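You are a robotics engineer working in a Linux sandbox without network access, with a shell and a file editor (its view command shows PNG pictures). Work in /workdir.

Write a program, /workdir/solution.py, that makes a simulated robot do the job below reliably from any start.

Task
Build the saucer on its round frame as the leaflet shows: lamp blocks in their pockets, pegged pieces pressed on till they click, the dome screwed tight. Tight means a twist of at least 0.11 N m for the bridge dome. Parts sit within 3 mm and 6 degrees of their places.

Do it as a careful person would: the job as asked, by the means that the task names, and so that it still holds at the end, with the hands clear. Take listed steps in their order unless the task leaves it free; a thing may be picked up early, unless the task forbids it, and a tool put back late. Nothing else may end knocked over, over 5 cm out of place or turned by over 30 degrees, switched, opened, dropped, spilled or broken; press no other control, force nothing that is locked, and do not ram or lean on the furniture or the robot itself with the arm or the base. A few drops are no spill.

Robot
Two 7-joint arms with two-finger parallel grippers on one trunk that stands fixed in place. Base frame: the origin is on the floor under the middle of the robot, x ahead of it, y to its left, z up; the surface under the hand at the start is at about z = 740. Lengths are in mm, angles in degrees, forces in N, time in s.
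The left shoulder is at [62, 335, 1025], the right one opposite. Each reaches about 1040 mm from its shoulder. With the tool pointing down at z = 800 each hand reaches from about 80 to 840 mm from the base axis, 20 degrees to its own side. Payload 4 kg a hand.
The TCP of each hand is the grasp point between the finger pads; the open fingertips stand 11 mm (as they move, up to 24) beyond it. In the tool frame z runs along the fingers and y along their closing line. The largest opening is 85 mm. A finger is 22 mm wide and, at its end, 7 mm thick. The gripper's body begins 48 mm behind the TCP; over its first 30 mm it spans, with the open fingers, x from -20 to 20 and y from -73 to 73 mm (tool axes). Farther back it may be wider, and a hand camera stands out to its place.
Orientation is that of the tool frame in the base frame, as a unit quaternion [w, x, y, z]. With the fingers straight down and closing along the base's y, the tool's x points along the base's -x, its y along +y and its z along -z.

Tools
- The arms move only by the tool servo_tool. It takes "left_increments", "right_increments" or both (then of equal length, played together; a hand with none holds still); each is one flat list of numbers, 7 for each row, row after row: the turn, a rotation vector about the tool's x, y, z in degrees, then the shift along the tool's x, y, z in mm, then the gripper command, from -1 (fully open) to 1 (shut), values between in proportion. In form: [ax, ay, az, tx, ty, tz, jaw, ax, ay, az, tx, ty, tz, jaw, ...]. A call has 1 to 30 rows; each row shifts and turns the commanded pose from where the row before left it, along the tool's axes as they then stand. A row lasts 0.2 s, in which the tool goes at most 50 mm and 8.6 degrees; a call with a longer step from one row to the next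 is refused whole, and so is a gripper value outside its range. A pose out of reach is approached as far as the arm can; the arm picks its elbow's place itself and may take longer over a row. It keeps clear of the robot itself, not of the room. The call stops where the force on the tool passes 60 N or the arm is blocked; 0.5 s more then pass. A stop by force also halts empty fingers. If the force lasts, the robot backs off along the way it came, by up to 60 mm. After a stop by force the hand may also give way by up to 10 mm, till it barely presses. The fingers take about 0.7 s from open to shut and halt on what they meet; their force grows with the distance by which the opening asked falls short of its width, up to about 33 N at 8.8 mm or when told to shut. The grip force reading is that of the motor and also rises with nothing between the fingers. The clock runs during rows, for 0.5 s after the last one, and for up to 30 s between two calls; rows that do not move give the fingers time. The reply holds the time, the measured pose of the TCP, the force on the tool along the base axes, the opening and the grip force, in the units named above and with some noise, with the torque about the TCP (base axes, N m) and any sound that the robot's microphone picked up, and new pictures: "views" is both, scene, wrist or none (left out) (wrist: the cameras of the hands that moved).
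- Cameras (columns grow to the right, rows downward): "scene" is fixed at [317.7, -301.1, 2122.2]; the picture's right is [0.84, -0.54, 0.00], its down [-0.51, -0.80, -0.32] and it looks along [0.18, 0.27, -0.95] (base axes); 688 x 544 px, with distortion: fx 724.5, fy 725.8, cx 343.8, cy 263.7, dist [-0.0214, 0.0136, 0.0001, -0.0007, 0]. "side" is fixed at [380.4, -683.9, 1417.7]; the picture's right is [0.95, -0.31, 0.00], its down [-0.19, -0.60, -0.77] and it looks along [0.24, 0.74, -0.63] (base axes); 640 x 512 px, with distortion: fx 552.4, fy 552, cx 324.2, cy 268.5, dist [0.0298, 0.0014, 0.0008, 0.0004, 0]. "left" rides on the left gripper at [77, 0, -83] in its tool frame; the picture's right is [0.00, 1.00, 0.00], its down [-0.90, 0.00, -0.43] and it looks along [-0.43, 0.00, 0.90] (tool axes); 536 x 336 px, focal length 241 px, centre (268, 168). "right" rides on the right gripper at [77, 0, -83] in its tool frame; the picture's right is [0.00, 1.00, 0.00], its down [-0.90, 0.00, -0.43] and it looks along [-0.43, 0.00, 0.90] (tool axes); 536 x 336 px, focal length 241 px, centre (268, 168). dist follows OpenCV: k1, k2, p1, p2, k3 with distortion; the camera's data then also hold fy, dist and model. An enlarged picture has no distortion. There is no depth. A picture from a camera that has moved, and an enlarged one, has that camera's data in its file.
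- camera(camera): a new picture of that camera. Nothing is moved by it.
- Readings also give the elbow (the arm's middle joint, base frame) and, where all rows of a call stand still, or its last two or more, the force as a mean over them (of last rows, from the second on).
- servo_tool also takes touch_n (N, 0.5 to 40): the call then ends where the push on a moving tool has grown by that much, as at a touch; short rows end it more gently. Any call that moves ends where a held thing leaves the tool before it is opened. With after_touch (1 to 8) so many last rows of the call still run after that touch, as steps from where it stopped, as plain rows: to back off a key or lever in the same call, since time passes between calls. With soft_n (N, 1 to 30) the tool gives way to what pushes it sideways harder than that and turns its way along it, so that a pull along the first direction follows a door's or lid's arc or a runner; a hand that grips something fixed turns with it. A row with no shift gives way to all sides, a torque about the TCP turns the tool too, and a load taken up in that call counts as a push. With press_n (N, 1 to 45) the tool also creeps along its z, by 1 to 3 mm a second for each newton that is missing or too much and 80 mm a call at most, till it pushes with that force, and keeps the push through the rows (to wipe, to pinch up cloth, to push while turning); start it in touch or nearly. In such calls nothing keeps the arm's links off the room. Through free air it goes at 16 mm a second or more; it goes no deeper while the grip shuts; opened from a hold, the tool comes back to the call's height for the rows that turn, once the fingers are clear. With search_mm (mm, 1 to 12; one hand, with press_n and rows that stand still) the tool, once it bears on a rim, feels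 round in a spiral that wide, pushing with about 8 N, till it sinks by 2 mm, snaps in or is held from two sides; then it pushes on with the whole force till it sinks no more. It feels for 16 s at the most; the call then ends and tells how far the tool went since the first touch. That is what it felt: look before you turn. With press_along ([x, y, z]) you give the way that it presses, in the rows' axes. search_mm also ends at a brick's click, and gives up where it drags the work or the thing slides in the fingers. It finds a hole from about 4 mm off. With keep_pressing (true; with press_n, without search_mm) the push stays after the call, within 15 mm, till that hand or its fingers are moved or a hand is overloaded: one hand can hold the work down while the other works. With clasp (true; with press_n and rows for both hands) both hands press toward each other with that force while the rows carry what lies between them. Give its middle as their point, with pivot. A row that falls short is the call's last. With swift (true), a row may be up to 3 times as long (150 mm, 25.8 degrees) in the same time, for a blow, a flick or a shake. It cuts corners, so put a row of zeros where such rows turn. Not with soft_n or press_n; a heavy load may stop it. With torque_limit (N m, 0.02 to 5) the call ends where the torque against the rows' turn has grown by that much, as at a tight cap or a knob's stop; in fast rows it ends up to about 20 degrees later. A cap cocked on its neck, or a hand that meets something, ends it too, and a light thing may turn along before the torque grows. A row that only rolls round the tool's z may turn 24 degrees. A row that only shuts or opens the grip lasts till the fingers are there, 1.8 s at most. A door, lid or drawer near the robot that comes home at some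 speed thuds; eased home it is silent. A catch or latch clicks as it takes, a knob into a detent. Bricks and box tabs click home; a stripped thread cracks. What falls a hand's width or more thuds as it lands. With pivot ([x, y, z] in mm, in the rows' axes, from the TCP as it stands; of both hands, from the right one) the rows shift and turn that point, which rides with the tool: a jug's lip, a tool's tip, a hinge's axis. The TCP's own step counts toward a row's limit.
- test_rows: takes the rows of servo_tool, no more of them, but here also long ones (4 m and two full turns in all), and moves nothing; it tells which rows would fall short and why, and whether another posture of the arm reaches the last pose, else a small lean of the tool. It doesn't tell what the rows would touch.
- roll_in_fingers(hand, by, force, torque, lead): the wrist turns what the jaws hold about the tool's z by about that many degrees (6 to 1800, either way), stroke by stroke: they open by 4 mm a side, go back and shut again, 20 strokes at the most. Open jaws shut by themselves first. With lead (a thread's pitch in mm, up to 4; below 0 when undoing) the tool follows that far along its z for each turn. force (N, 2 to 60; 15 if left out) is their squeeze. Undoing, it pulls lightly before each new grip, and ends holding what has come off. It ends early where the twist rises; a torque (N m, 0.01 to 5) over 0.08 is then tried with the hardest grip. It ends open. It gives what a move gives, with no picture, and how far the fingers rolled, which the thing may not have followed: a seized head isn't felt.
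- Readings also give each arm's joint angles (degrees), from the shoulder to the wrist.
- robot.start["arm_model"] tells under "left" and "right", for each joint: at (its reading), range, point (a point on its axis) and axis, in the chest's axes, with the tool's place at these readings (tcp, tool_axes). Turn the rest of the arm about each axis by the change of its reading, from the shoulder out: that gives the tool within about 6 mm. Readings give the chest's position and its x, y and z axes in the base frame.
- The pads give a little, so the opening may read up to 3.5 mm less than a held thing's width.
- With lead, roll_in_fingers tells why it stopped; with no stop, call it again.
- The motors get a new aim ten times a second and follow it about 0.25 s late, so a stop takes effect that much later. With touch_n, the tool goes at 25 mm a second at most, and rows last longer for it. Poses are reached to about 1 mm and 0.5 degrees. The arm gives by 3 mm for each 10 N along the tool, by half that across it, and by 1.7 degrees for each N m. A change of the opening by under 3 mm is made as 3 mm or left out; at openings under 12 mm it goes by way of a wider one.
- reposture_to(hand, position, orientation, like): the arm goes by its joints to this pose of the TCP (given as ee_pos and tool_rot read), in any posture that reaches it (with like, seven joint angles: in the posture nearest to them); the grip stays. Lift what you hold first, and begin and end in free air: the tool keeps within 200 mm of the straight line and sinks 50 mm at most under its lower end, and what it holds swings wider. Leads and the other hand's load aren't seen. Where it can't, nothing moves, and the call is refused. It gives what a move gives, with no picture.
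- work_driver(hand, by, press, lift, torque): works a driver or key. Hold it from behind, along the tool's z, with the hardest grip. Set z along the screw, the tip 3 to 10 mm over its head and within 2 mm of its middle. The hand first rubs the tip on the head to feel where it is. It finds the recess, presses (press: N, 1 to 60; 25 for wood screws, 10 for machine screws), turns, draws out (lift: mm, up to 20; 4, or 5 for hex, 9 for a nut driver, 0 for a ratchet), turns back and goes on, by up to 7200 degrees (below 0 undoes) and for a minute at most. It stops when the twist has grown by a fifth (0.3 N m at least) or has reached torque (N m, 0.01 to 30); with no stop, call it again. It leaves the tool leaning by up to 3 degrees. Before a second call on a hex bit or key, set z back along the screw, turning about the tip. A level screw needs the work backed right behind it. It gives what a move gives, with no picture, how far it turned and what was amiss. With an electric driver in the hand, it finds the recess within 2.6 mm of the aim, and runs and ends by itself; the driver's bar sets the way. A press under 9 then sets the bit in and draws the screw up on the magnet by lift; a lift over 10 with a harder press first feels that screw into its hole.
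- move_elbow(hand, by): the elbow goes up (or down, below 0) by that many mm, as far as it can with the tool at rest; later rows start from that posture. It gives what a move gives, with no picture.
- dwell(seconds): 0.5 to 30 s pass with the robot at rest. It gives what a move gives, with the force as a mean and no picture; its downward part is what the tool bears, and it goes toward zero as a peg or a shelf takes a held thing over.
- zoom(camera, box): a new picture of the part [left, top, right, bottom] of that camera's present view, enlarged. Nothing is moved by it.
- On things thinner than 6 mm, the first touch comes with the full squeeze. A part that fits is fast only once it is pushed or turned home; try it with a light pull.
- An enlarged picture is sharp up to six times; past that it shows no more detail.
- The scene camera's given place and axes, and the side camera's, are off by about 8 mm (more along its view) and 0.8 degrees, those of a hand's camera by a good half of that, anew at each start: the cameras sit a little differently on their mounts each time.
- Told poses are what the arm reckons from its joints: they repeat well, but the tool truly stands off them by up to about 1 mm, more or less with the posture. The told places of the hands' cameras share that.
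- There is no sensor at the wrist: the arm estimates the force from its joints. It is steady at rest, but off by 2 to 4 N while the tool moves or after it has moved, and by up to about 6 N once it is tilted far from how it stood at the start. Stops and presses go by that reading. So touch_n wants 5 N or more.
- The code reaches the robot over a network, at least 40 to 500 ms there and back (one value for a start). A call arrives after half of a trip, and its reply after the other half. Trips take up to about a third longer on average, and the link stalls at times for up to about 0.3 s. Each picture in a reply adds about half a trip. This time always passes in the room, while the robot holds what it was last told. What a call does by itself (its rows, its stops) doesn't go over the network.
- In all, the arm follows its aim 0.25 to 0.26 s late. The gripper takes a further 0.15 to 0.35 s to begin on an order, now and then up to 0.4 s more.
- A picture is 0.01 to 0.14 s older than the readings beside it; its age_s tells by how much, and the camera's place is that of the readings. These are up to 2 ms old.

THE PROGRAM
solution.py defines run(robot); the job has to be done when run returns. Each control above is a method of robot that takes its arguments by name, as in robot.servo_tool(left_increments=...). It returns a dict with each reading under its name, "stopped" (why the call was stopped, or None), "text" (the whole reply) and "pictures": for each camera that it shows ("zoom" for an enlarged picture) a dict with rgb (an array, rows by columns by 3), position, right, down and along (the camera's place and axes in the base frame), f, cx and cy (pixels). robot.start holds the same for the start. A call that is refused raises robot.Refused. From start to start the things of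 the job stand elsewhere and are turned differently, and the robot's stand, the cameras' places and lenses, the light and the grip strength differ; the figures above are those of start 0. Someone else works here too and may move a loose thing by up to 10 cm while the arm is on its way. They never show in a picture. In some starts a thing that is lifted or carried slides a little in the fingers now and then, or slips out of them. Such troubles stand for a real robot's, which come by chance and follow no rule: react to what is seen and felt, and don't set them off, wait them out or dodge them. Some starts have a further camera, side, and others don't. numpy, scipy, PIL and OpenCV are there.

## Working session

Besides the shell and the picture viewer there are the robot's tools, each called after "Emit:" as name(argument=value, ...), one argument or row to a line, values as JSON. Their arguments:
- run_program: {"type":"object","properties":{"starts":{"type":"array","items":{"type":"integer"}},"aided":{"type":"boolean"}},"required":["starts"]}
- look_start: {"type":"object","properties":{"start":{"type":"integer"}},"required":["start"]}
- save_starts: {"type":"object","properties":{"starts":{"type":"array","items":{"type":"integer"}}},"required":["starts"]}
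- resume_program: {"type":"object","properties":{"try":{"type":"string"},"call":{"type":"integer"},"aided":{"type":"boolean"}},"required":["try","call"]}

Start 0 reads:
time: 0.0
left_ee_pos: [479.5, 356.5, 1026.2]
left_tool_rot: [0.0, 0.0, 1.0, 0.0]
left_ft_force: [0.0, 0.0, 0.0]
left_wrist_torque: [0.0, 0.0, 0.0]
left_finger_gap: 85.1
left_grip_force: 0.0
left_joint angles: [23.9, 18.3, 37.8, 91.6, -11.6, 74.1, -164.3]
left_elbow: [186.9, 281.0, 1423.0]
right_ee_pos: [535.4, -90.1, 994.5]
right_tool_rot: [0.001, -0.002, 1.0, -0.001]
right_ft_force: [0.0, 0.0, 0.0]
right_wrist_torque: [0.0, 0.0, 0.0]
right_finger_gap: 85.1
right_grip_force: 0.1
right_joint angles: [10.6, 36.0, -30.2, 70.3, 17.7, 78.1, 140.6]
right_elbow: [302.0, -291.0, 1367.1]
chest position: [-0.1, 0.0, 1024.6]
chest axes: [[1.0, 0.0, 0.0], [0.0, 1.0, 0.0], [0.0, 0.0, 1.0]]
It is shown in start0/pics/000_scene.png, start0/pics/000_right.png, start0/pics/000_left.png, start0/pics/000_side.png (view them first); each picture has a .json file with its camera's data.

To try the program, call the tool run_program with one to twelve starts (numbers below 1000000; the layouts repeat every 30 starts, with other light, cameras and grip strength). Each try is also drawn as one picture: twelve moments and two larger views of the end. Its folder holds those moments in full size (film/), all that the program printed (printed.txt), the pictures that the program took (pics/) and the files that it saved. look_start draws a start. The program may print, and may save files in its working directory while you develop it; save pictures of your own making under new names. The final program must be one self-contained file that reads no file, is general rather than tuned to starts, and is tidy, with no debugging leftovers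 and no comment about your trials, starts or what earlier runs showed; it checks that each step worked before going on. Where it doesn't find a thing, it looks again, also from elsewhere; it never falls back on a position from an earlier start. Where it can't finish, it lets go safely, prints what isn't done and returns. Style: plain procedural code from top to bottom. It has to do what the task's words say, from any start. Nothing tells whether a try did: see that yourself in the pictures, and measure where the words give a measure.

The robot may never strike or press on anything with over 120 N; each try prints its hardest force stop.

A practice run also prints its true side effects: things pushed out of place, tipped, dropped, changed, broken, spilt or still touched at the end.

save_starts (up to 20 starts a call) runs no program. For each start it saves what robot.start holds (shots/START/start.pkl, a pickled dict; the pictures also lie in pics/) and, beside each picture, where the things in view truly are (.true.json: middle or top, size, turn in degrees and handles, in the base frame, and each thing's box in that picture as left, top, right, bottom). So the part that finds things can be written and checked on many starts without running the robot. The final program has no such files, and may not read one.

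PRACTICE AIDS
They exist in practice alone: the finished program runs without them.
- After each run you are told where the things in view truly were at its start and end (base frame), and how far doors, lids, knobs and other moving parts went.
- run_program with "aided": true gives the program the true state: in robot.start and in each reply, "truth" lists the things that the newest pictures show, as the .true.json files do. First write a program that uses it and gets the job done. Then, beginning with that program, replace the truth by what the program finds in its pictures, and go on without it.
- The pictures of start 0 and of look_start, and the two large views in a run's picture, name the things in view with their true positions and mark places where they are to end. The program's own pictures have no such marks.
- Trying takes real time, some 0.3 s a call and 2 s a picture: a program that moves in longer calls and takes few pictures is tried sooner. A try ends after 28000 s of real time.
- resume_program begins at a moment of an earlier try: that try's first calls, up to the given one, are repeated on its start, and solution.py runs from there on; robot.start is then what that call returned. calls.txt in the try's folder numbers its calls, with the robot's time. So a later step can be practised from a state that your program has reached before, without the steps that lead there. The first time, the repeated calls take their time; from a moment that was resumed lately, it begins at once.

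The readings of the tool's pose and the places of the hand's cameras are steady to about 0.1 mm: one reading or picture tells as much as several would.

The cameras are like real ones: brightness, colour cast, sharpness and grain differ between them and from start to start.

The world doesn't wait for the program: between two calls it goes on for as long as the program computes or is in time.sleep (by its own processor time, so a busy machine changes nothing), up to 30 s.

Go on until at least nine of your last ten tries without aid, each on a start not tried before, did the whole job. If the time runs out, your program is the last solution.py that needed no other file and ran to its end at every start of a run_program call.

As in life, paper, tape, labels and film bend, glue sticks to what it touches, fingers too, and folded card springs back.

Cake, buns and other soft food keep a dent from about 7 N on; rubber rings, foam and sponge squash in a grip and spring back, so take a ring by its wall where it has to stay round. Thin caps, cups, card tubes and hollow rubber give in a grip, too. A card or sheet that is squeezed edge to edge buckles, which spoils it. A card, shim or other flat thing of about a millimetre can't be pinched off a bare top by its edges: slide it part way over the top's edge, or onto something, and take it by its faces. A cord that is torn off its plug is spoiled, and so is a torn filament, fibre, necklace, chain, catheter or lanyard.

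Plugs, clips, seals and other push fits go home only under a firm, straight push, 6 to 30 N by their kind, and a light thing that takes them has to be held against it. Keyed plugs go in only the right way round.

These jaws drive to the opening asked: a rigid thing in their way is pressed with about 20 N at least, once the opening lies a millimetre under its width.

```bash
cd /workdir; ls -laR . | head -50; cat start0/pics/*.json; nproc; free -g; python3 -V
```

```text
.:
total 16
drwxr-xr-x  4 agent agent 4096 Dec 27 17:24 .
drwxr-xr-x 22 root  root  4096 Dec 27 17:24 ..
drwxr-xr-x  2 agent agent 4096 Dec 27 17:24 pics
drwxr-xr-x  3 agent agent 4096 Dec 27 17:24 start0

./pics:
total 8
drwxr-xr-x 2 agent agent 4096 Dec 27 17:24 .
drwxr-xr-x 4 agent agent 4096 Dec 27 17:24 ..

./start0:
total 12
drwxr-xr-x 3 agent agent 4096 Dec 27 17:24 .
drwxr-xr-x 4 agent agent 4096 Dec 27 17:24 ..
drwxr-xr-x 2 agent agent 4096 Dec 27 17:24 pics

./start0/pics:
total 1568
drwxr-xr-x 2 agent agent   4096 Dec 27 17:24 .
drwxr-xr-x 3 agent agent   4096 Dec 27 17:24 ..
-rw-r--r-- 1 agent agent    193 Jan  1  1970 000_left.json
-rw-r--r-- 1 agent agent 263279 Jan  1  1970 000_left.png
-rw-r--r-- 1 agent agent    192 Jan  1  1970 000_right.json
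-rw-r--r-- 1 agent agent 272802 Jan  1  1970 000_right.png
-rw-r--r-- 1 agent agent    274 Jan  1  1970 000_scene.json
-rw-r--r-- 1 agent agent 557056 Jan  1  1970 000_scene.png
-rw-r--r-- 1 agent agent    272 Jan  1  1970 000_side.json
-rw-r--r-- 1 agent agent 479700 Jan  1  1970 000_side.png
{"position": [403.4, 357.3, 1109.9], "right": [0.0001, 1.0, 0.0002], "down": [0.9026, -0.0002, 0.4306], "along": [0.4306, 0.0001, -0.9026], "f": 240.7, "cx": 268.0, "cy": 168.0, "age_s": 0.115}{"position": [458.5, -89.6, 1077.1], "right": [-0.0031, 1.0, -0.0011], "down": [0.902, 0.0033, 0.4317], "along": [0.4317, 0.0002, -0.902], "f": 240.7, "cx": 268.0, "cy": 168.0, "age_s": 0.128}{"position": [317.7, -301.1, 2122.2], "right": [0.8404, -0.542, 0.0], "down": [-0.5128, -0.7951, -0.3238], "along": [0.1755, 0.2721, -0.9461], "f": 724.5, "cx": 343.8, "cy": 263.7, "fy": 725.8, "dist": [-0.0214, 0.0136, 0.0001, -0.0007, 0], "model": "radial", "age_s": 0.13}{"position": [380.4, -683.9, 1417.7], "right": [0.952, -0.3061, 0.0], "down": [-0.1937, -0.6024, -0.7744], "along": [0.237, 0.7372, -0.6327], "f": 552.4, "cx": 324.2, "cy": 268.5, "fy": 552.0, "dist": [0.0298, 0.0014, 0.0008, 0.0004, 0], "model": "radial", "age_s": 0.129}2
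               total        used        free      shared  buff/cache   available
Mem:               3           0           3           0           0           3
Swap:              0           0           0
Python 3.13.15
```

View /workdir/start0/pics/000_scene.png

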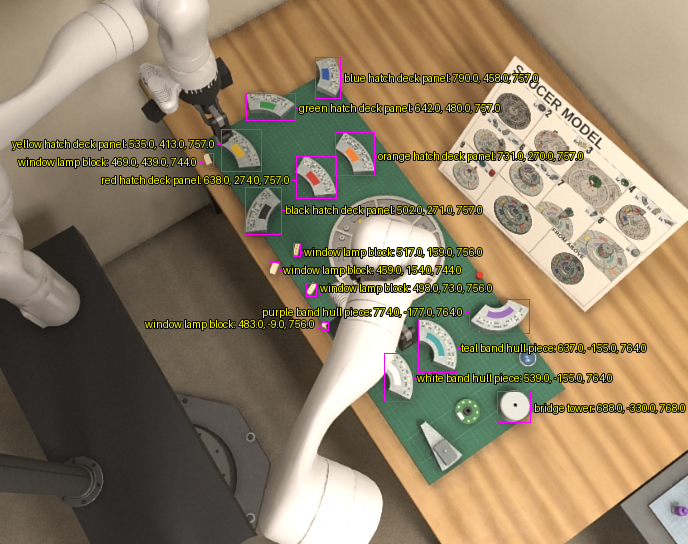

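View /workdir/start0/pics/000_right.png

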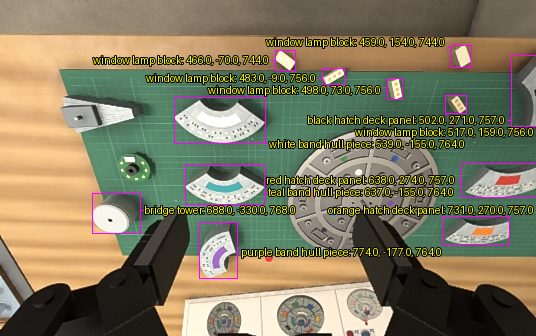

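View /workdir/start0/pics/000_left.png

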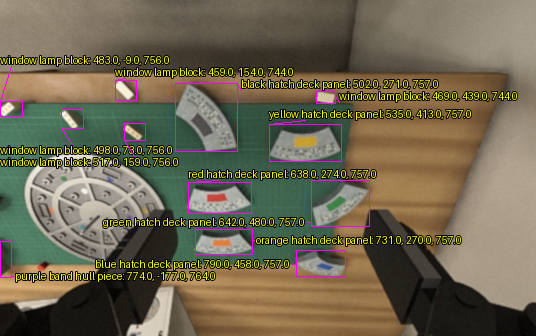

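View /workdir/start0/pics/000_side.png

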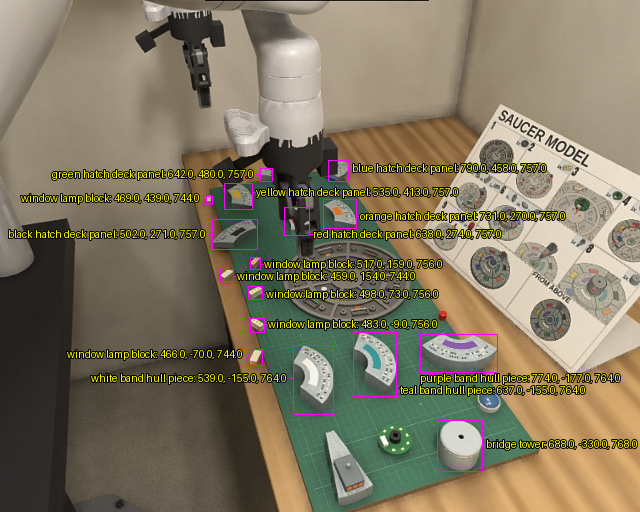

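Emit:
save_starts(
  starts=[0,1,2,3,4,5,6,7,8,9,10,11,12,13,14],
)

```text
shots/0: start.pkl, pics/000_scene.true.json, pics/000_right.true.json, pics/000_left.true.json, pics/000_side.true.json
shots/1: start.pkl, pics/000_scene.true.json, pics/000_right.true.json, pics/000_left.true.json, pics/000_side.true.json
shots/2: start.pkl, pics/000_scene.true.json, pics/000_right.true.json, pics/000_left.true.json, pics/000_side.true.json
shots/3: start.pkl, pics/000_scene.true.json, pics/000_right.true.json, pics/000_left.true.json, pics/000_side.true.json
shots/4: start.pkl, pics/000_scene.true.json, pics/000_right.true.json, pics/000_left.true.json, pics/000_side.true.json
shots/5: start.pkl, pics/000_scene.true.json, pics/000_right.true.json, pics/000_left.true.json, pics/000_side.true.json
shots/6: start.pkl, pics/000_scene.true.json, pics/000_right.true.json, pics/000_left.true.json, pics/000_side.true.json
shots/7: start.pkl, pics/000_scene.true.json, pics/000_right.true.json, pics/000_left.true.json, pics/000_side.true.json
shots/8: start.pkl, pics/000_scene.true.json, pics/000_right.true.json, pics/000_left.true.json, pics/000_side.true.json
shots/9: start.pkl, pics/000_scene.true.json, pics/000_right.true.json, pics/000_left.true.json, pics/000_side.true.json
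shots/10: start.pkl, pics/000_scene.true.json, pics/000_right.true.json, pics/000_left.true.json, pics/000_side.true.json
shots/11: start.pkl, pics/000_scene.true.json, pics/000_right.true.json, pics/000_left.true.json, pics/000_side.true.json
shots/12: start.pkl, pics/000_scene.true.json, pics/000_right.true.json, pics/000_left.true.json, pics/000_side.true.json
shots/13: start.pkl, pics/000_scene.true.json, pics/000_right.true.json, pics/000_left.true.json, pics/000_side.true.json
shots/14: start.pkl, pics/000_scene.true.json, pics/000_right.true.json, pics/000_left.true.json, pics/000_side.true.json
```

```bash
cd /workdir; ls -R shots | head -40
```

```text
shots:
0
1
10
11
12
13
14
2
3
4
5
6
7
8
9

shots/0:
pics
start.pkl

shots/0/pics:
000_left.json
000_left.png
000_left.true.json
000_right.json
000_right.png
000_right.true.json
000_scene.json
000_scene.png
000_scene.true.json
000_side.json
000_side.png
000_side.true.json

shots/1:
pics
start.pkl

shots/1/pics:
```

Emit:
save_starts(
  starts=[15,16,17,18,19,20,21,22,23,24,25,26,27,28,29],
)

```text
shots/15: start.pkl, pics/000_scene.true.json, pics/000_right.true.json, pics/000_left.true.json, pics/000_side.true.json
shots/16: start.pkl, pics/000_scene.true.json, pics/000_right.true.json, pics/000_left.true.json, pics/000_side.true.json
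shots/17: start.pkl, pics/000_scene.true.json, pics/000_right.true.json, pics/000_left.true.json, pics/000_side.true.json
shots/18: start.pkl, pics/000_scene.true.json, pics/000_right.true.json, pics/000_left.true.json, pics/000_side.true.json
shots/19: start.pkl, pics/000_scene.true.json, pics/000_right.true.json, pics/000_left.true.json, pics/000_side.true.json
shots/20: start.pkl, pics/000_scene.true.json, pics/000_right.true.json, pics/000_left.true.json, pics/000_side.true.json
shots/21: start.pkl, pics/000_scene.true.json, pics/000_right.true.json, pics/000_left.true.json, pics/000_side.true.json
shots/22: start.pkl, pics/000_scene.true.json, pics/000_right.true.json, pics/000_left.true.json, pics/000_side.true.json
shots/23: start.pkl, pics/000_scene.true.json, pics/000_right.true.json, pics/000_left.true.json, pics/000_side.true.json
shots/24: start.pkl, pics/000_scene.true.json, pics/000_right.true.json, pics/000_left.true.json, pics/000_side.true.json
shots/25: start.pkl, pics/000_scene.true.json, pics/000_right.true.json, pics/000_left.true.json, pics/000_side.true.json
shots/26: start.pkl, pics/000_scene.true.json, pics/000_right.true.json, pics/000_left.true.json, pics/000_side.true.json
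shots/27: start.pkl, pics/000_scene.true.json, pics/000_right.true.json, pics/000_left.true.json, pics/000_side.true.json
shots/28: start.pkl, pics/000_scene.true.json, pics/000_right.true.json, pics/000_left.true.json, pics/000_side.true.json
shots/29: start.pkl, pics/000_scene.true.json, pics/000_right.true.json, pics/000_left.true.json, pics/000_side.true.json
```

```bash
cd /workdir; cat shots/0/pics/000_scene.true.json; echo; cat shots/0/pics/000_side.true.json; python3 -c "
import pickle
s=pickle.load(open('shots/0/start.pkl','rb'))
for k,v in s.items():
    if k=='pictures':
        for c,p in v.items(): print(c,{a:(b if a!='rgb' else b.shape) for a,b in p.items()})
    else: print(k,repr(v))
"; pip list 2>/dev/null
```

```text
{"time_s": 0.0, "things": [{"name": "window lamp block", "centre": [469.0, 439.0, 744.0], "size": [24.0, 9.0, 13.0], "yaw": 80.0, "tilt": 90, "foot_top_z": [740.0, 749.0], "box": [203, 153, 213, 167]}, {"name": "window lamp block", "centre": [466.0, -70.0, 744.0], "size": [24.0, 9.0, 13.0], "yaw": 56.0, "tilt": 90, "foot_top_z": [740.0, 749.0]}, {"name": "window lamp block", "centre": [459.0, 154.0, 744.0], "size": [24.0, 9.0, 13.0], "yaw": 37.0, "tilt": 90, "foot_top_z": [740.0, 749.0], "box": [269, 262, 279, 275]}, {"name": "window lamp block", "centre": [498.0, 73.0, 756.0], "size": [24.0, 9.0, 13.0], "yaw": -156.0, "tilt": 0, "foot_top_z": [750.0, 763.0], "box": [306, 283, 316, 296]}, {"name": "window lamp block", "centre": [483.0, -9.0, 756.0], "size": [24.0, 9.0, 13.0], "yaw": -59.0, "tilt": 0, "foot_top_z": [750.0, 763.0], "box": [321, 322, 328, 330]}, {"name": "window lamp block", "centre": [517.0, 159.0, 756.0], "size": [24.0, 9.0, 13.0], "yaw": -134.0, "tilt": 0, "foot_top_z": [750.0, 763.0], "box": [293, 243, 300, 256]}, {"name":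 "bridge tower", "centre": [688.0, -330.0, 768.0], "size": [54.0, 53.0, 37.0], "yaw": 158.0, "tilt": 0, "foot_top_z": [750.0, 787.0], "box": [497, 391, 530, 422]}, {"name": "red hatch deck panel", "centre": [638.0, 274.0, 757.0], "size": [93.0, 87.0, 15.0], "yaw": -126.0, "tilt": 0, "foot_top_z": [750.0, 765.0], "box": [296, 156, 336, 198]}, {"name": "yellow hatch deck panel", "centre": [535.0, 413.0, 757.0], "size": [56.0, 108.0, 15.0], "yaw": 178.0, "tilt": 0, "foot_top_z": [750.0, 765.0], "box": [221, 129, 261, 171]}, {"name": "blue hatch deck panel", "centre": [790.0, 458.0, 757.0], "size": [96.0, 76.0, 15.0], "yaw": 88.0, "tilt": 11, "foot_top_z": [740.0, 775.0], "box": [315, 57, 340, 98]}, {"name": "green hatch deck panel", "centre": [642.0, 480.0, 757.0], "size": [96.0, 76.0, 15.0], "yaw": 106.0, "tilt": 0, "foot_top_z": [750.0, 765.0], "box": [246, 93, 295, 120]}, {"name": "orange hatch deck panel", "centre": [731.0, 270.0, 757.0], "size": [56.0, 108.0, 15.0], "yaw": 8.0, "tilt": 0, "foot_top_z": [750.0, 765.0], "box": [335, 132, 374, 175]}, {"name": "black hatch deck panel", "centre": [502.0, 271.0, 757.0], "size": [93.0, 87.0, 15.0], "yaw": 73.0, "tilt": 0, "foot_top_z": [750.0, 765.0], "box": [245, 187, 281, 234]}, {"name": "purple band hull piece", "centre": [774.0, -177.0, 764.0], "size": [65.0, 109.0, 28.0], "yaw": 90.0, "tilt": 0, "foot_top_z": [750.0, 778.0], "box": [469, 299, 529, 333]}, {"name": "white band hull piece", "centre": [539.0, -155.0, 764.0], "size": [117.0, 55.0, 28.0], "yaw": 87.0, "tilt": 0, "foot_top_z": [750.0, 778.0], "box": [384, 353, 413, 401]}, {"name": "teal band hull piece", "centre": [637.0, -155.0, 764.0], "size": [65.0, 109.0, 28.0], "yaw": -22.0, "tilt": 0, "foot_top_z": [750.0, 778.0], "box": [418, 319, 457, 372]}]}
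{"time_s": 0.0, "things": [{"name": "window lamp block", "centre": [469.0, 439.0, 744.0], "size": [24.0, 9.0, 13.0], "yaw": 80.0, "tilt": 90, "foot_top_z": [740.0, 749.0], "box": [206, 196, 212, 204]}, {"name": "window lamp block", "centre": [466.0, -70.0, 744.0], "size": [24.0, 9.0, 13.0], "yaw": 56.0, "tilt": 90, "foot_top_z": [740.0, 749.0], "box": [249, 349, 262, 365]}, {"name": "window lamp block", "centre": [459.0, 154.0, 744.0], "size": [24.0, 9.0, 13.0], "yaw": 37.0, "tilt": 90, "foot_top_z": [740.0, 749.0], "box": [220, 269, 233, 281]}, {"name": "window lamp block", "centre": [498.0, 73.0, 756.0], "size": [24.0, 9.0, 13.0], "yaw": -156.0, "tilt": 0, "foot_top_z": [750.0, 763.0], "box": [248, 286, 262, 299]}, {"name": "window lamp block", "centre": [483.0, -9.0, 756.0], "size": [24.0, 9.0, 13.0], "yaw": -59.0, "tilt": 0, "foot_top_z": [750.0, 763.0], "box": [250, 318, 264, 332]}, {"name": "window lamp block", "centre": [517.0, 159.0, 756.0], "size": [24.0, 9.0, 13.0], "yaw": -134.0, "tilt": 0, "foot_top_z": [750.0, 763.0], "box": [250, 257, 260, 269]}, {"name": "bridge tower", "centre": [688.0, -330.0, 768.0], "size": [54.0, 53.0, 37.0], "yaw": 158.0, "tilt": 0, "foot_top_z": [750.0, 787.0], "box": [437, 420, 482, 471]}, {"name": "red hatch deck panel", "centre": [638.0, 274.0, 757.0], "size": [93.0, 87.0, 15.0], "yaw": -126.0, "tilt": 0, "foot_top_z": [750.0, 765.0], "box": [284, 207, 309, 235]}, {"name": "yellow hatch deck panel", "centre": [535.0, 413.0, 757.0], "size": [56.0, 108.0, 15.0], "yaw": 178.0, "tilt": 0, "foot_top_z": [750.0, 765.0], "box": [224, 183, 252, 209]}, {"name": "blue hatch deck panel", "centre": [790.0, 458.0, 757.0], "size": [96.0, 76.0, 15.0], "yaw": 88.0, "tilt": 11, "foot_top_z": [740.0, 775.0], "box": [328, 160, 348, 181]}, {"name":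 "green hatch deck panel", "centre": [642.0, 480.0, 757.0], "size": [96.0, 76.0, 15.0], "yaw": 106.0, "tilt": 0, "foot_top_z": [750.0, 765.0], "box": [260, 168, 272, 181]}, {"name": "orange hatch deck panel", "centre": [731.0, 270.0, 757.0], "size": [56.0, 108.0, 15.0], "yaw": 8.0, "tilt": 0, "foot_top_z": [750.0, 765.0], "box": [323, 199, 356, 228]}, {"name": "black hatch deck panel", "centre": [502.0, 271.0, 757.0], "size": [93.0, 87.0, 15.0], "yaw": 73.0, "tilt": 0, "foot_top_z": [750.0, 765.0], "box": [212, 219, 257, 249]}, {"name": "purple band hull piece", "centre": [774.0, -177.0, 764.0], "size": [65.0, 109.0, 28.0], "yaw": 90.0, "tilt": 0, "foot_top_z": [750.0, 778.0], "box": [420, 334, 497, 372]}, {"name": "white band hull piece", "centre": [539.0, -155.0, 764.0], "size": [117.0, 55.0, 28.0], "yaw": 87.0, "tilt": 0, "foot_top_z": [750.0, 778.0], "box": [293, 345, 333, 414]}, {"name": "teal band hull piece", "centre": [637.0, -155.0, 764.0], "size": [65.0, 109.0, 28.0], "yaw": -22.0, "tilt": 0, "foot_top_z": [750.0, 778.0], "box": [353, 332, 396, 396]}]}stopped None
text 'time: 0.0\nleft_ee_pos: [479.5, 356.5, 1026.2]\nleft_tool_rot: [0.0, 0.0, 1.0, 0.0]\nleft_ft_force: [0.0, 0.0, 0.0]\nleft_wrist_torque: [0.0, 0.0, 0.0]\nleft_finger_gap: 85.1\nleft_grip_force: 0.0\nleft_joint angles: [23.9, 18.3, 37.8, 91.6, -11.6, 74.1, -164.3]\nleft_elbow: [186.9, 281.0, 1423.0]\nright_ee_pos: [535.4, -90.1, 994.5]\nright_tool_rot: [0.001, -0.002, 1.0, -0.001]\nright_ft_force: [0.0, 0.0, 0.0]\nright_wrist_torque: [0.0, 0.0, 0.0]\nright_finger_gap: 85.1\nright_grip_force: 0.1\nright_joint angles: [10.6, 36.0, -30.2, 70.3, 17.7, 78.1, 140.6]\nright_elbow: [302.0, -291.0, 1367.1]\nchest position: [-0.1, 0.0, 1024.6]\nchest axes: [[1.0, 0.0, 0.0], [0.0, 1.0, 0.0], [0.0, 0.0, 1.0]]'
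time 0.0
left_ee_pos [479.5, 356.5, 1026.2]
left_tool_rot [0.0, 0.0, 1.0, 0.0]
left_ft_force [0.0, 0.0, 0.0]
left_wrist_torque [0.0, 0.0, 0.0]
left_finger_gap 85.1
left_grip_force 0.0
left_joint angles [23.9, 18.3, 37.8, 91.6, -11.6, 74.1, -164.3]
left_elbow [186.9, 281.0, 1423.0]
right_ee_pos [535.4, -90.1, 994.5]
right_tool_rot [0.001, -0.002, 1.0, -0.001]
right_ft_force [0.0, 0.0, 0.0]
right_wrist_torque [0.0, 0.0, 0.0]
right_finger_gap 85.1
right_grip_force 0.1
right_joint angles [10.6, 36.0, -30.2, 70.3, 17.7, 78.1, 140.6]
right_elbow [302.0, -291.0, 1367.1]
chest position [-0.1, 0.0, 1024.6]
chest axes [[1.0, 0.0, 0.0], [0.0, 1.0, 0.0], [0.0, 0.0, 1.0]]
scene {'position': array([ 317.7, -301.1, 2122.2]), 'right': array([ 0.8404, -0.542 ,  0.    ]), 'down': array([-0.5128, -0.7951, -0.3238]), 'along': array([ 0.1755,  0.2721, -0.9461]), 'f': 724.5, 'cx': 343.8, 'cy': 263.7, 'fy': 725.8, 'dist': array([-0.0214,  0.0136,  0.0001, -0.0007,  0.    ]), 'model': 'radial', 'age_s': 0.13, 'rgb': (544, 688, 3)}
right {'position': array([ 458.5,  -89.6, 1077.1]), 'right': array([-0.0031,  1.    , -0.0011]), 'down': array([0.902 , 0.0033, 0.4317]), 'along': array([ 4.317e-01,  2.000e-04, -9.020e-01]), 'f': 240.7, 'cx': 268.0, 'cy': 168.0, 'age_s': 0.128, 'rgb': (336, 536, 3)}
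left {'position': array([ 403.4,  357.3, 1109.9]), 'right': array([1.e-04, 1.e+00, 2.e-04]), 'down': array([ 9.026e-01, -2.000e-04,  4.306e-01]), 'along': array([ 4.306e-01,  1.000e-04, -9.026e-01]), 'f': 240.7, 'cx': 268.0, 'cy': 168.0, 'age_s': 0.115, 'rgb': (336, 536, 3)}
side {'position': array([ 380.4, -683.9, 1417.7]), 'right': array([ 0.952 , -0.3061,  0.    ]), 'down': array([-0.1937, -0.6024, -0.7744]), 'along': array([ 0.237 ,  0.7372, -0.6327]), 'f': 552.4, 'cx': 324.2, 'cy': 268.5, 'fy': 552.0, 'dist': array([0.0298, 0.0014, 0.0008, 0.0004, 0.    ]), 'model': 'radial', 'age_s': 0.129, 'rgb': (512, 640, 3)}
arm_model {'left': {'at': [23.92, 18.32, 37.85, 91.57, -11.57, 74.08, -164.32], 'range': [[-175.0, 175.0], [-126.0, 126.0], [-175.0, 175.0], [2.0, 145.0], [-175.0, 175.0], [-117.0, 117.0], [-175.0, 175.0]], 'point': [[60.0, 330.0, -128.4], [62.2, 334.9, 0.0], [125.2, 313.9, 199.7], [187.0, 281.0, 398.2], [381.4, 329.2, 339.8], [479.5, 356.6, 310.8], [479.6, 356.4, 143.4]], 'axis': [[0.0, 0.0, -1.0], [0.4054, 0.9141, 0.0], [0.2874, -0.1275, 0.9493], [-0.2123, 0.958, 0.1929], [0.9258, 0.2603, -0.2741], [-0.2707, 0.9627, 0.0], [0.0003, 0.0001, -1.0]], 'slides': [False, False, False, False, False, False, False], 'tcp': [479.6, 356.4, 1.3], 'tool_axes': [[-1.0, -0.0004, -0.0003], [-0.0004, 1.0, 0.0001], [0.0003, 0.0001, -1.0]]}, 'right': {'at': [10.63, 35.98, -30.19, 70.35, 17.66, 78.09, 140.61], 'range': [[-175.0, 175.0], [-126.0, 126.0], [-175.0, 175.0], [2.0, 145.0], [-175.0, 175.0], [-117.0, 117.0], [-175.0, 175.0]], 'point': [[60.0, -330.0, -128.4], [61.0, -335.3, 0.0], [183.7, -318.8, 170.2], [301.6, -291.0, 342.4], [455.2, -156.2, 301.3], [535.0, -90.0, 279.4], [535.1, -90.0, 112.0]], 'axis': [[0.0, 0.0, 1.0], [-0.1844, 0.9829, 0.0], [-0.5775, -0.1083, -0.8092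], [-0.5593, 0.7745, 0.2955], [-0.7543, -0.6234, 0.2061], [-0.6373, 0.7706, -0.0014], [-0.001, 0.0009, 1.0]], 'slides': [False, False, False, False, False, False, False], 'tcp': [535.2, -90.1, -30.1], 'tool_axes': [[-1.0, -0.0035, -0.001], [-0.0035, 1.0, -0.0009], [0.001, -0.0009, -1.0]]}}
```

```bash
cd /workdir; python3 -c "
import pickle, cv2, numpy as np
ims=[]
for i in range(30):
    s=pickle.load(open(f'shots/{i}/start.pkl','rb'))
    ims.append(s['pictures']['scene']['rgb'])
    print(i, list(s['pictures']), s['pictures']['scene']['rgb'].shape, s['pictures']['scene']['position'], s['pictures']['scene']['f'], s['pictures']['left']['rgb'].shape, s['pictures']['left']['f'], s['left_ee_pos'], s['right_ee_pos'], s['chest position'])
import os; os.makedirs('v',exist_ok=True)
for k in range(5):
    sub=[cv2.resize(im,(688,544)) for im in ims[k*6:k*6+6]]
    m=np.vstack([np.hstack(sub[:3]),np.hstack(sub[3:])])
    cv2.imwrite(f'v/scenes{k}.png',m[:,:,::-1])
"; python3 -c "
import scipy, numpy, cv2, PIL; print(scipy.__version__, numpy.__version__, cv2.__version__, PIL.__version__)
try:
    import matplotlib; print('mpl')
except Exception as e: print(e)
"
```

```text
0 ['scene', 'right', 'left', 'side'] (544, 688, 3) [ 317.7 -301.1 2122.2] 724.5 (336, 536, 3) 240.7 [479.5, 356.5, 1026.2] [535.4, -90.1, 994.5] [-0.1, 0.0, 1024.6]
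1 ['scene', 'right', 'left', 'side'] (544, 688, 3) [ 133.4 -322.3 2165.4] 724.5 (336, 536, 3) 240.7 [486.3, 242.3, 1018.7] [518.0, -162.0, 1038.1] [-0.2, -0.1, 1024.7]
2 ['scene', 'right', 'left', 'side'] (544, 688, 3) [ 330.    56.5 1886. ] 536.1 (336, 536, 3) 240.7 [495.0, 224.4, 1027.2] [523.4, -145.7, 1037.0] [-0.1, 0.1, 1024.8]
3 ['scene', 'right', 'left', 'side'] (544, 688, 3) [  14.1   10.3 2166.7] 724.5 (336, 536, 3) 240.7 [517.6, 164.0, 984.2] [448.8, -306.7, 1085.1] [0.0, -0.1, 1024.8]
4 ['scene', 'right', 'left', 'side'] (544, 688, 3) [ 893.5   85.8 1819. ] 605.2 (336, 536, 3) 240.7 [434.6, 149.1, 1073.6] [523.9, -145.4, 987.6] [0.1, -0.2, 1024.9]
5 ['scene', 'right', 'left', 'side'] (544, 688, 3) [ 719.2   16.8 1835. ] 601.2 (336, 536, 3) 240.7 [413.4, 201.8, 1087.8] [532.6, -103.7, 993.0] [-0.0, 0.1, 1024.9]
6 ['scene', 'right', 'left', 'side'] (544, 688, 3) [ 528.4  -10.  1898.9] 524.8 (336, 536, 3) 240.7 [496.0, 382.4, 996.6] [455.6, -63.8, 1000.3] [-0.1, 0.1, 1024.8]
7 ['scene', 'right', 'left', 'side'] (544, 688, 3) [  92.2  -50.8 2211.6] 724.5 (336, 536, 3) 240.7 [481.4, 252.9, 1050.4] [532.4, -278.0, 986.2] [-0.0, 0.0, 1024.8]
8 ['scene', 'right', 'left', 'side'] (544, 688, 3) [ 165.2 -369.  2215.8] 711.1 (336, 536, 3) 240.7 [497.3, 217.6, 1005.2] [481.5, -251.4, 1026.2] [-0.0, -0.0, 1024.5]
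9 ['scene', 'right', 'left', 'side'] (544, 688, 3) [ 513.    12.6 1896.1] 529.9 (336, 536, 3) 240.7 [510.5, 364.8, 1083.1] [518.0, -165.0, 1024.8] [-0.2, -0.2, 1025.0]
10 ['scene', 'right', 'left', 'side'] (544, 688, 3) [ 258.2   24.7 1825.8] 531.8 (336, 536, 3) 240.7 [475.6, 409.0, 1011.6] [536.5, -89.7, 1019.8] [0.1, -0.1, 1024.8]
11 ['scene', 'right', 'left', 'side'] (544, 688, 3) [ 104.4  253.5 2140.3] 724.5 (336, 536, 3) 240.7 [542.3, 313.2, 993.5] [445.7, -113.2, 1058.3] [0.1, -0.1, 1024.7]
12 ['scene', 'right', 'left', 'side'] (544, 688, 3) [ 213.    99.5 1844.4] 593.7 (336, 536, 3) 240.7 [445.2, 311.4, 1038.4] [446.9, -107.3, 1075.6] [0.1, 0.2, 1024.9]
13 ['scene', 'right', 'left', 'side'] (544, 688, 3) [ 505.2  296.8 1841.1] 562.7 (336, 536, 3) 240.7 [498.9, 214.9, 1032.9] [519.1, -161.4, 1003.2] [0.2, 0.1, 1024.9]
14 ['scene', 'right', 'left', 'side'] (544, 688, 3) [ 205.9 -231.2 2147.4] 724.5 (336, 536, 3) 240.7 [495.1, 384.7, 1062.9] [449.5, -97.2, 1030.0] [-0.1, 0.1, 1024.9]
15 ['scene', 'right', 'left', 'side'] (544, 688, 3) [ 791.9   -6.2 1847.7] 512.3 (336, 536, 3) 240.7 [552.3, 337.3, 995.4] [444.0, -119.2, 1066.7] [0.0, -0.0, 1024.7]
16 ['scene', 'right', 'left', 'side'] (544, 688, 3) [ 306.9   52.6 1889.5] 502.7 (336, 536, 3) 240.7 [493.0, 229.3, 987.2] [509.5, -190.3, 1027.0] [-0.1, -0.1, 1025.0]
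17 ['scene', 'right', 'left', 'side'] (544, 688, 3) [ 239.    79.7 1853.6] 541.5 (336, 536, 3) 240.7 [422.6, 181.9, 1067.2] [414.8, -198.7, 1080.3] [-0.0, 0.1, 1024.9]
18 ['scene', 'right', 'left', 'side'] (544, 688, 3) [   7.7  -98.4 2189.4] 724.5 (336, 536, 3) 240.7 [485.7, 243.6, 1016.8] [479.7, -255.9, 1074.9] [-0.3, 0.0, 1024.8]
19 ['scene', 'right', 'left', 'side'] (544, 688, 3) [ 156.3  183.6 2204.8] 724.5 (336, 536, 3) 240.7 [483.7, 247.4, 1033.8] [518.0, -164.2, 1039.8] [-0.1, -0.0, 1024.7]
20 ['scene', 'right', 'left', 'side'] (544, 688, 3) [ 707.5  134.  1855.7] 527.3 (336, 536, 3) 240.7 [497.0, 382.9, 1006.4] [445.4, -113.6, 1059.0] [0.0, 0.1, 1025.0]
21 ['scene', 'right', 'left', 'side'] (544, 688, 3) [ 314.    56.3 1841.7] 592.9 (336, 536, 3) 240.7 [419.7, 625.4, 992.7] [451.1, 88.1, 1038.1] [-0.0, -0.1, 1024.7]
22 ['scene', 'right', 'left', 'side'] (544, 688, 3) [ 270.6   18.3 1895.6] 601.1 (336, 536, 3) 240.7 [512.5, 180.9, 987.2] [495.3, -223.8, 1050.7] [-0.0, 0.1, 1024.9]
23 ['scene', 'right', 'left', 'side'] (544, 688, 3) [ 722.  -190.3 1826.8] 519.2 (336, 536, 3) 240.7 [416.0, 196.0, 1094.0] [440.8, -131.7, 1069.9] [0.0, -0.1, 1024.9]
24 ['scene', 'right', 'left', 'side'] (544, 688, 3) [ 183.5  -16.3 1887.8] 588.8 (336, 536, 3) 240.7 [453.0, 300.2, 1071.0] [507.3, -195.1, 1016.9] [0.2, -0.0, 1024.9]
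25 ['scene', 'right', 'left', 'side'] (544, 688, 3) [ 187.2  175.1 1873.9] 499.7 (336, 536, 3) 240.7 [486.1, 242.7, 1061.6] [478.0, -258.8, 1063.0] [0.0, -0.0, 1024.7]
26 ['scene', 'right', 'left', 'side'] (544, 688, 3) [ 108.3 -111.1 2206.8] 724.5 (336, 536, 3) 240.7 [439.8, 419.7, 1074.4] [374.1, -45.3, 1044.5] [-0.2, 0.1, 1024.8]
27 ['scene', 'right', 'left', 'side'] (544, 688, 3) [ 100.3  114.7 1869.6] 602.5 (336, 536, 3) 240.7 [499.7, 213.3, 1033.4] [444.4, -118.5, 1066.2] [-0.0, 0.1, 1024.8]
28 ['scene', 'right', 'left', 'side'] (544, 688, 3) [ 668.6  182.1 1858.6] 565.8 (336, 536, 3) 240.7 [482.7, 399.8, 1046.0] [375.4, -24.4, 1023.9] [-0.0, -0.1, 1025.0]
29 ['scene', 'right', 'left', 'side'] (544, 688, 3) [1032.5   45.2 2173.1] 724.5 (336, 536, 3) 240.7 [412.8, 202.3, 1083.0] [528.4, -127.8, 1028.8] [0.0, -0.1, 1024.7]
1.16.1 2.3.5 4.12.0 12.3.0
No module named 'matplotlib'
```

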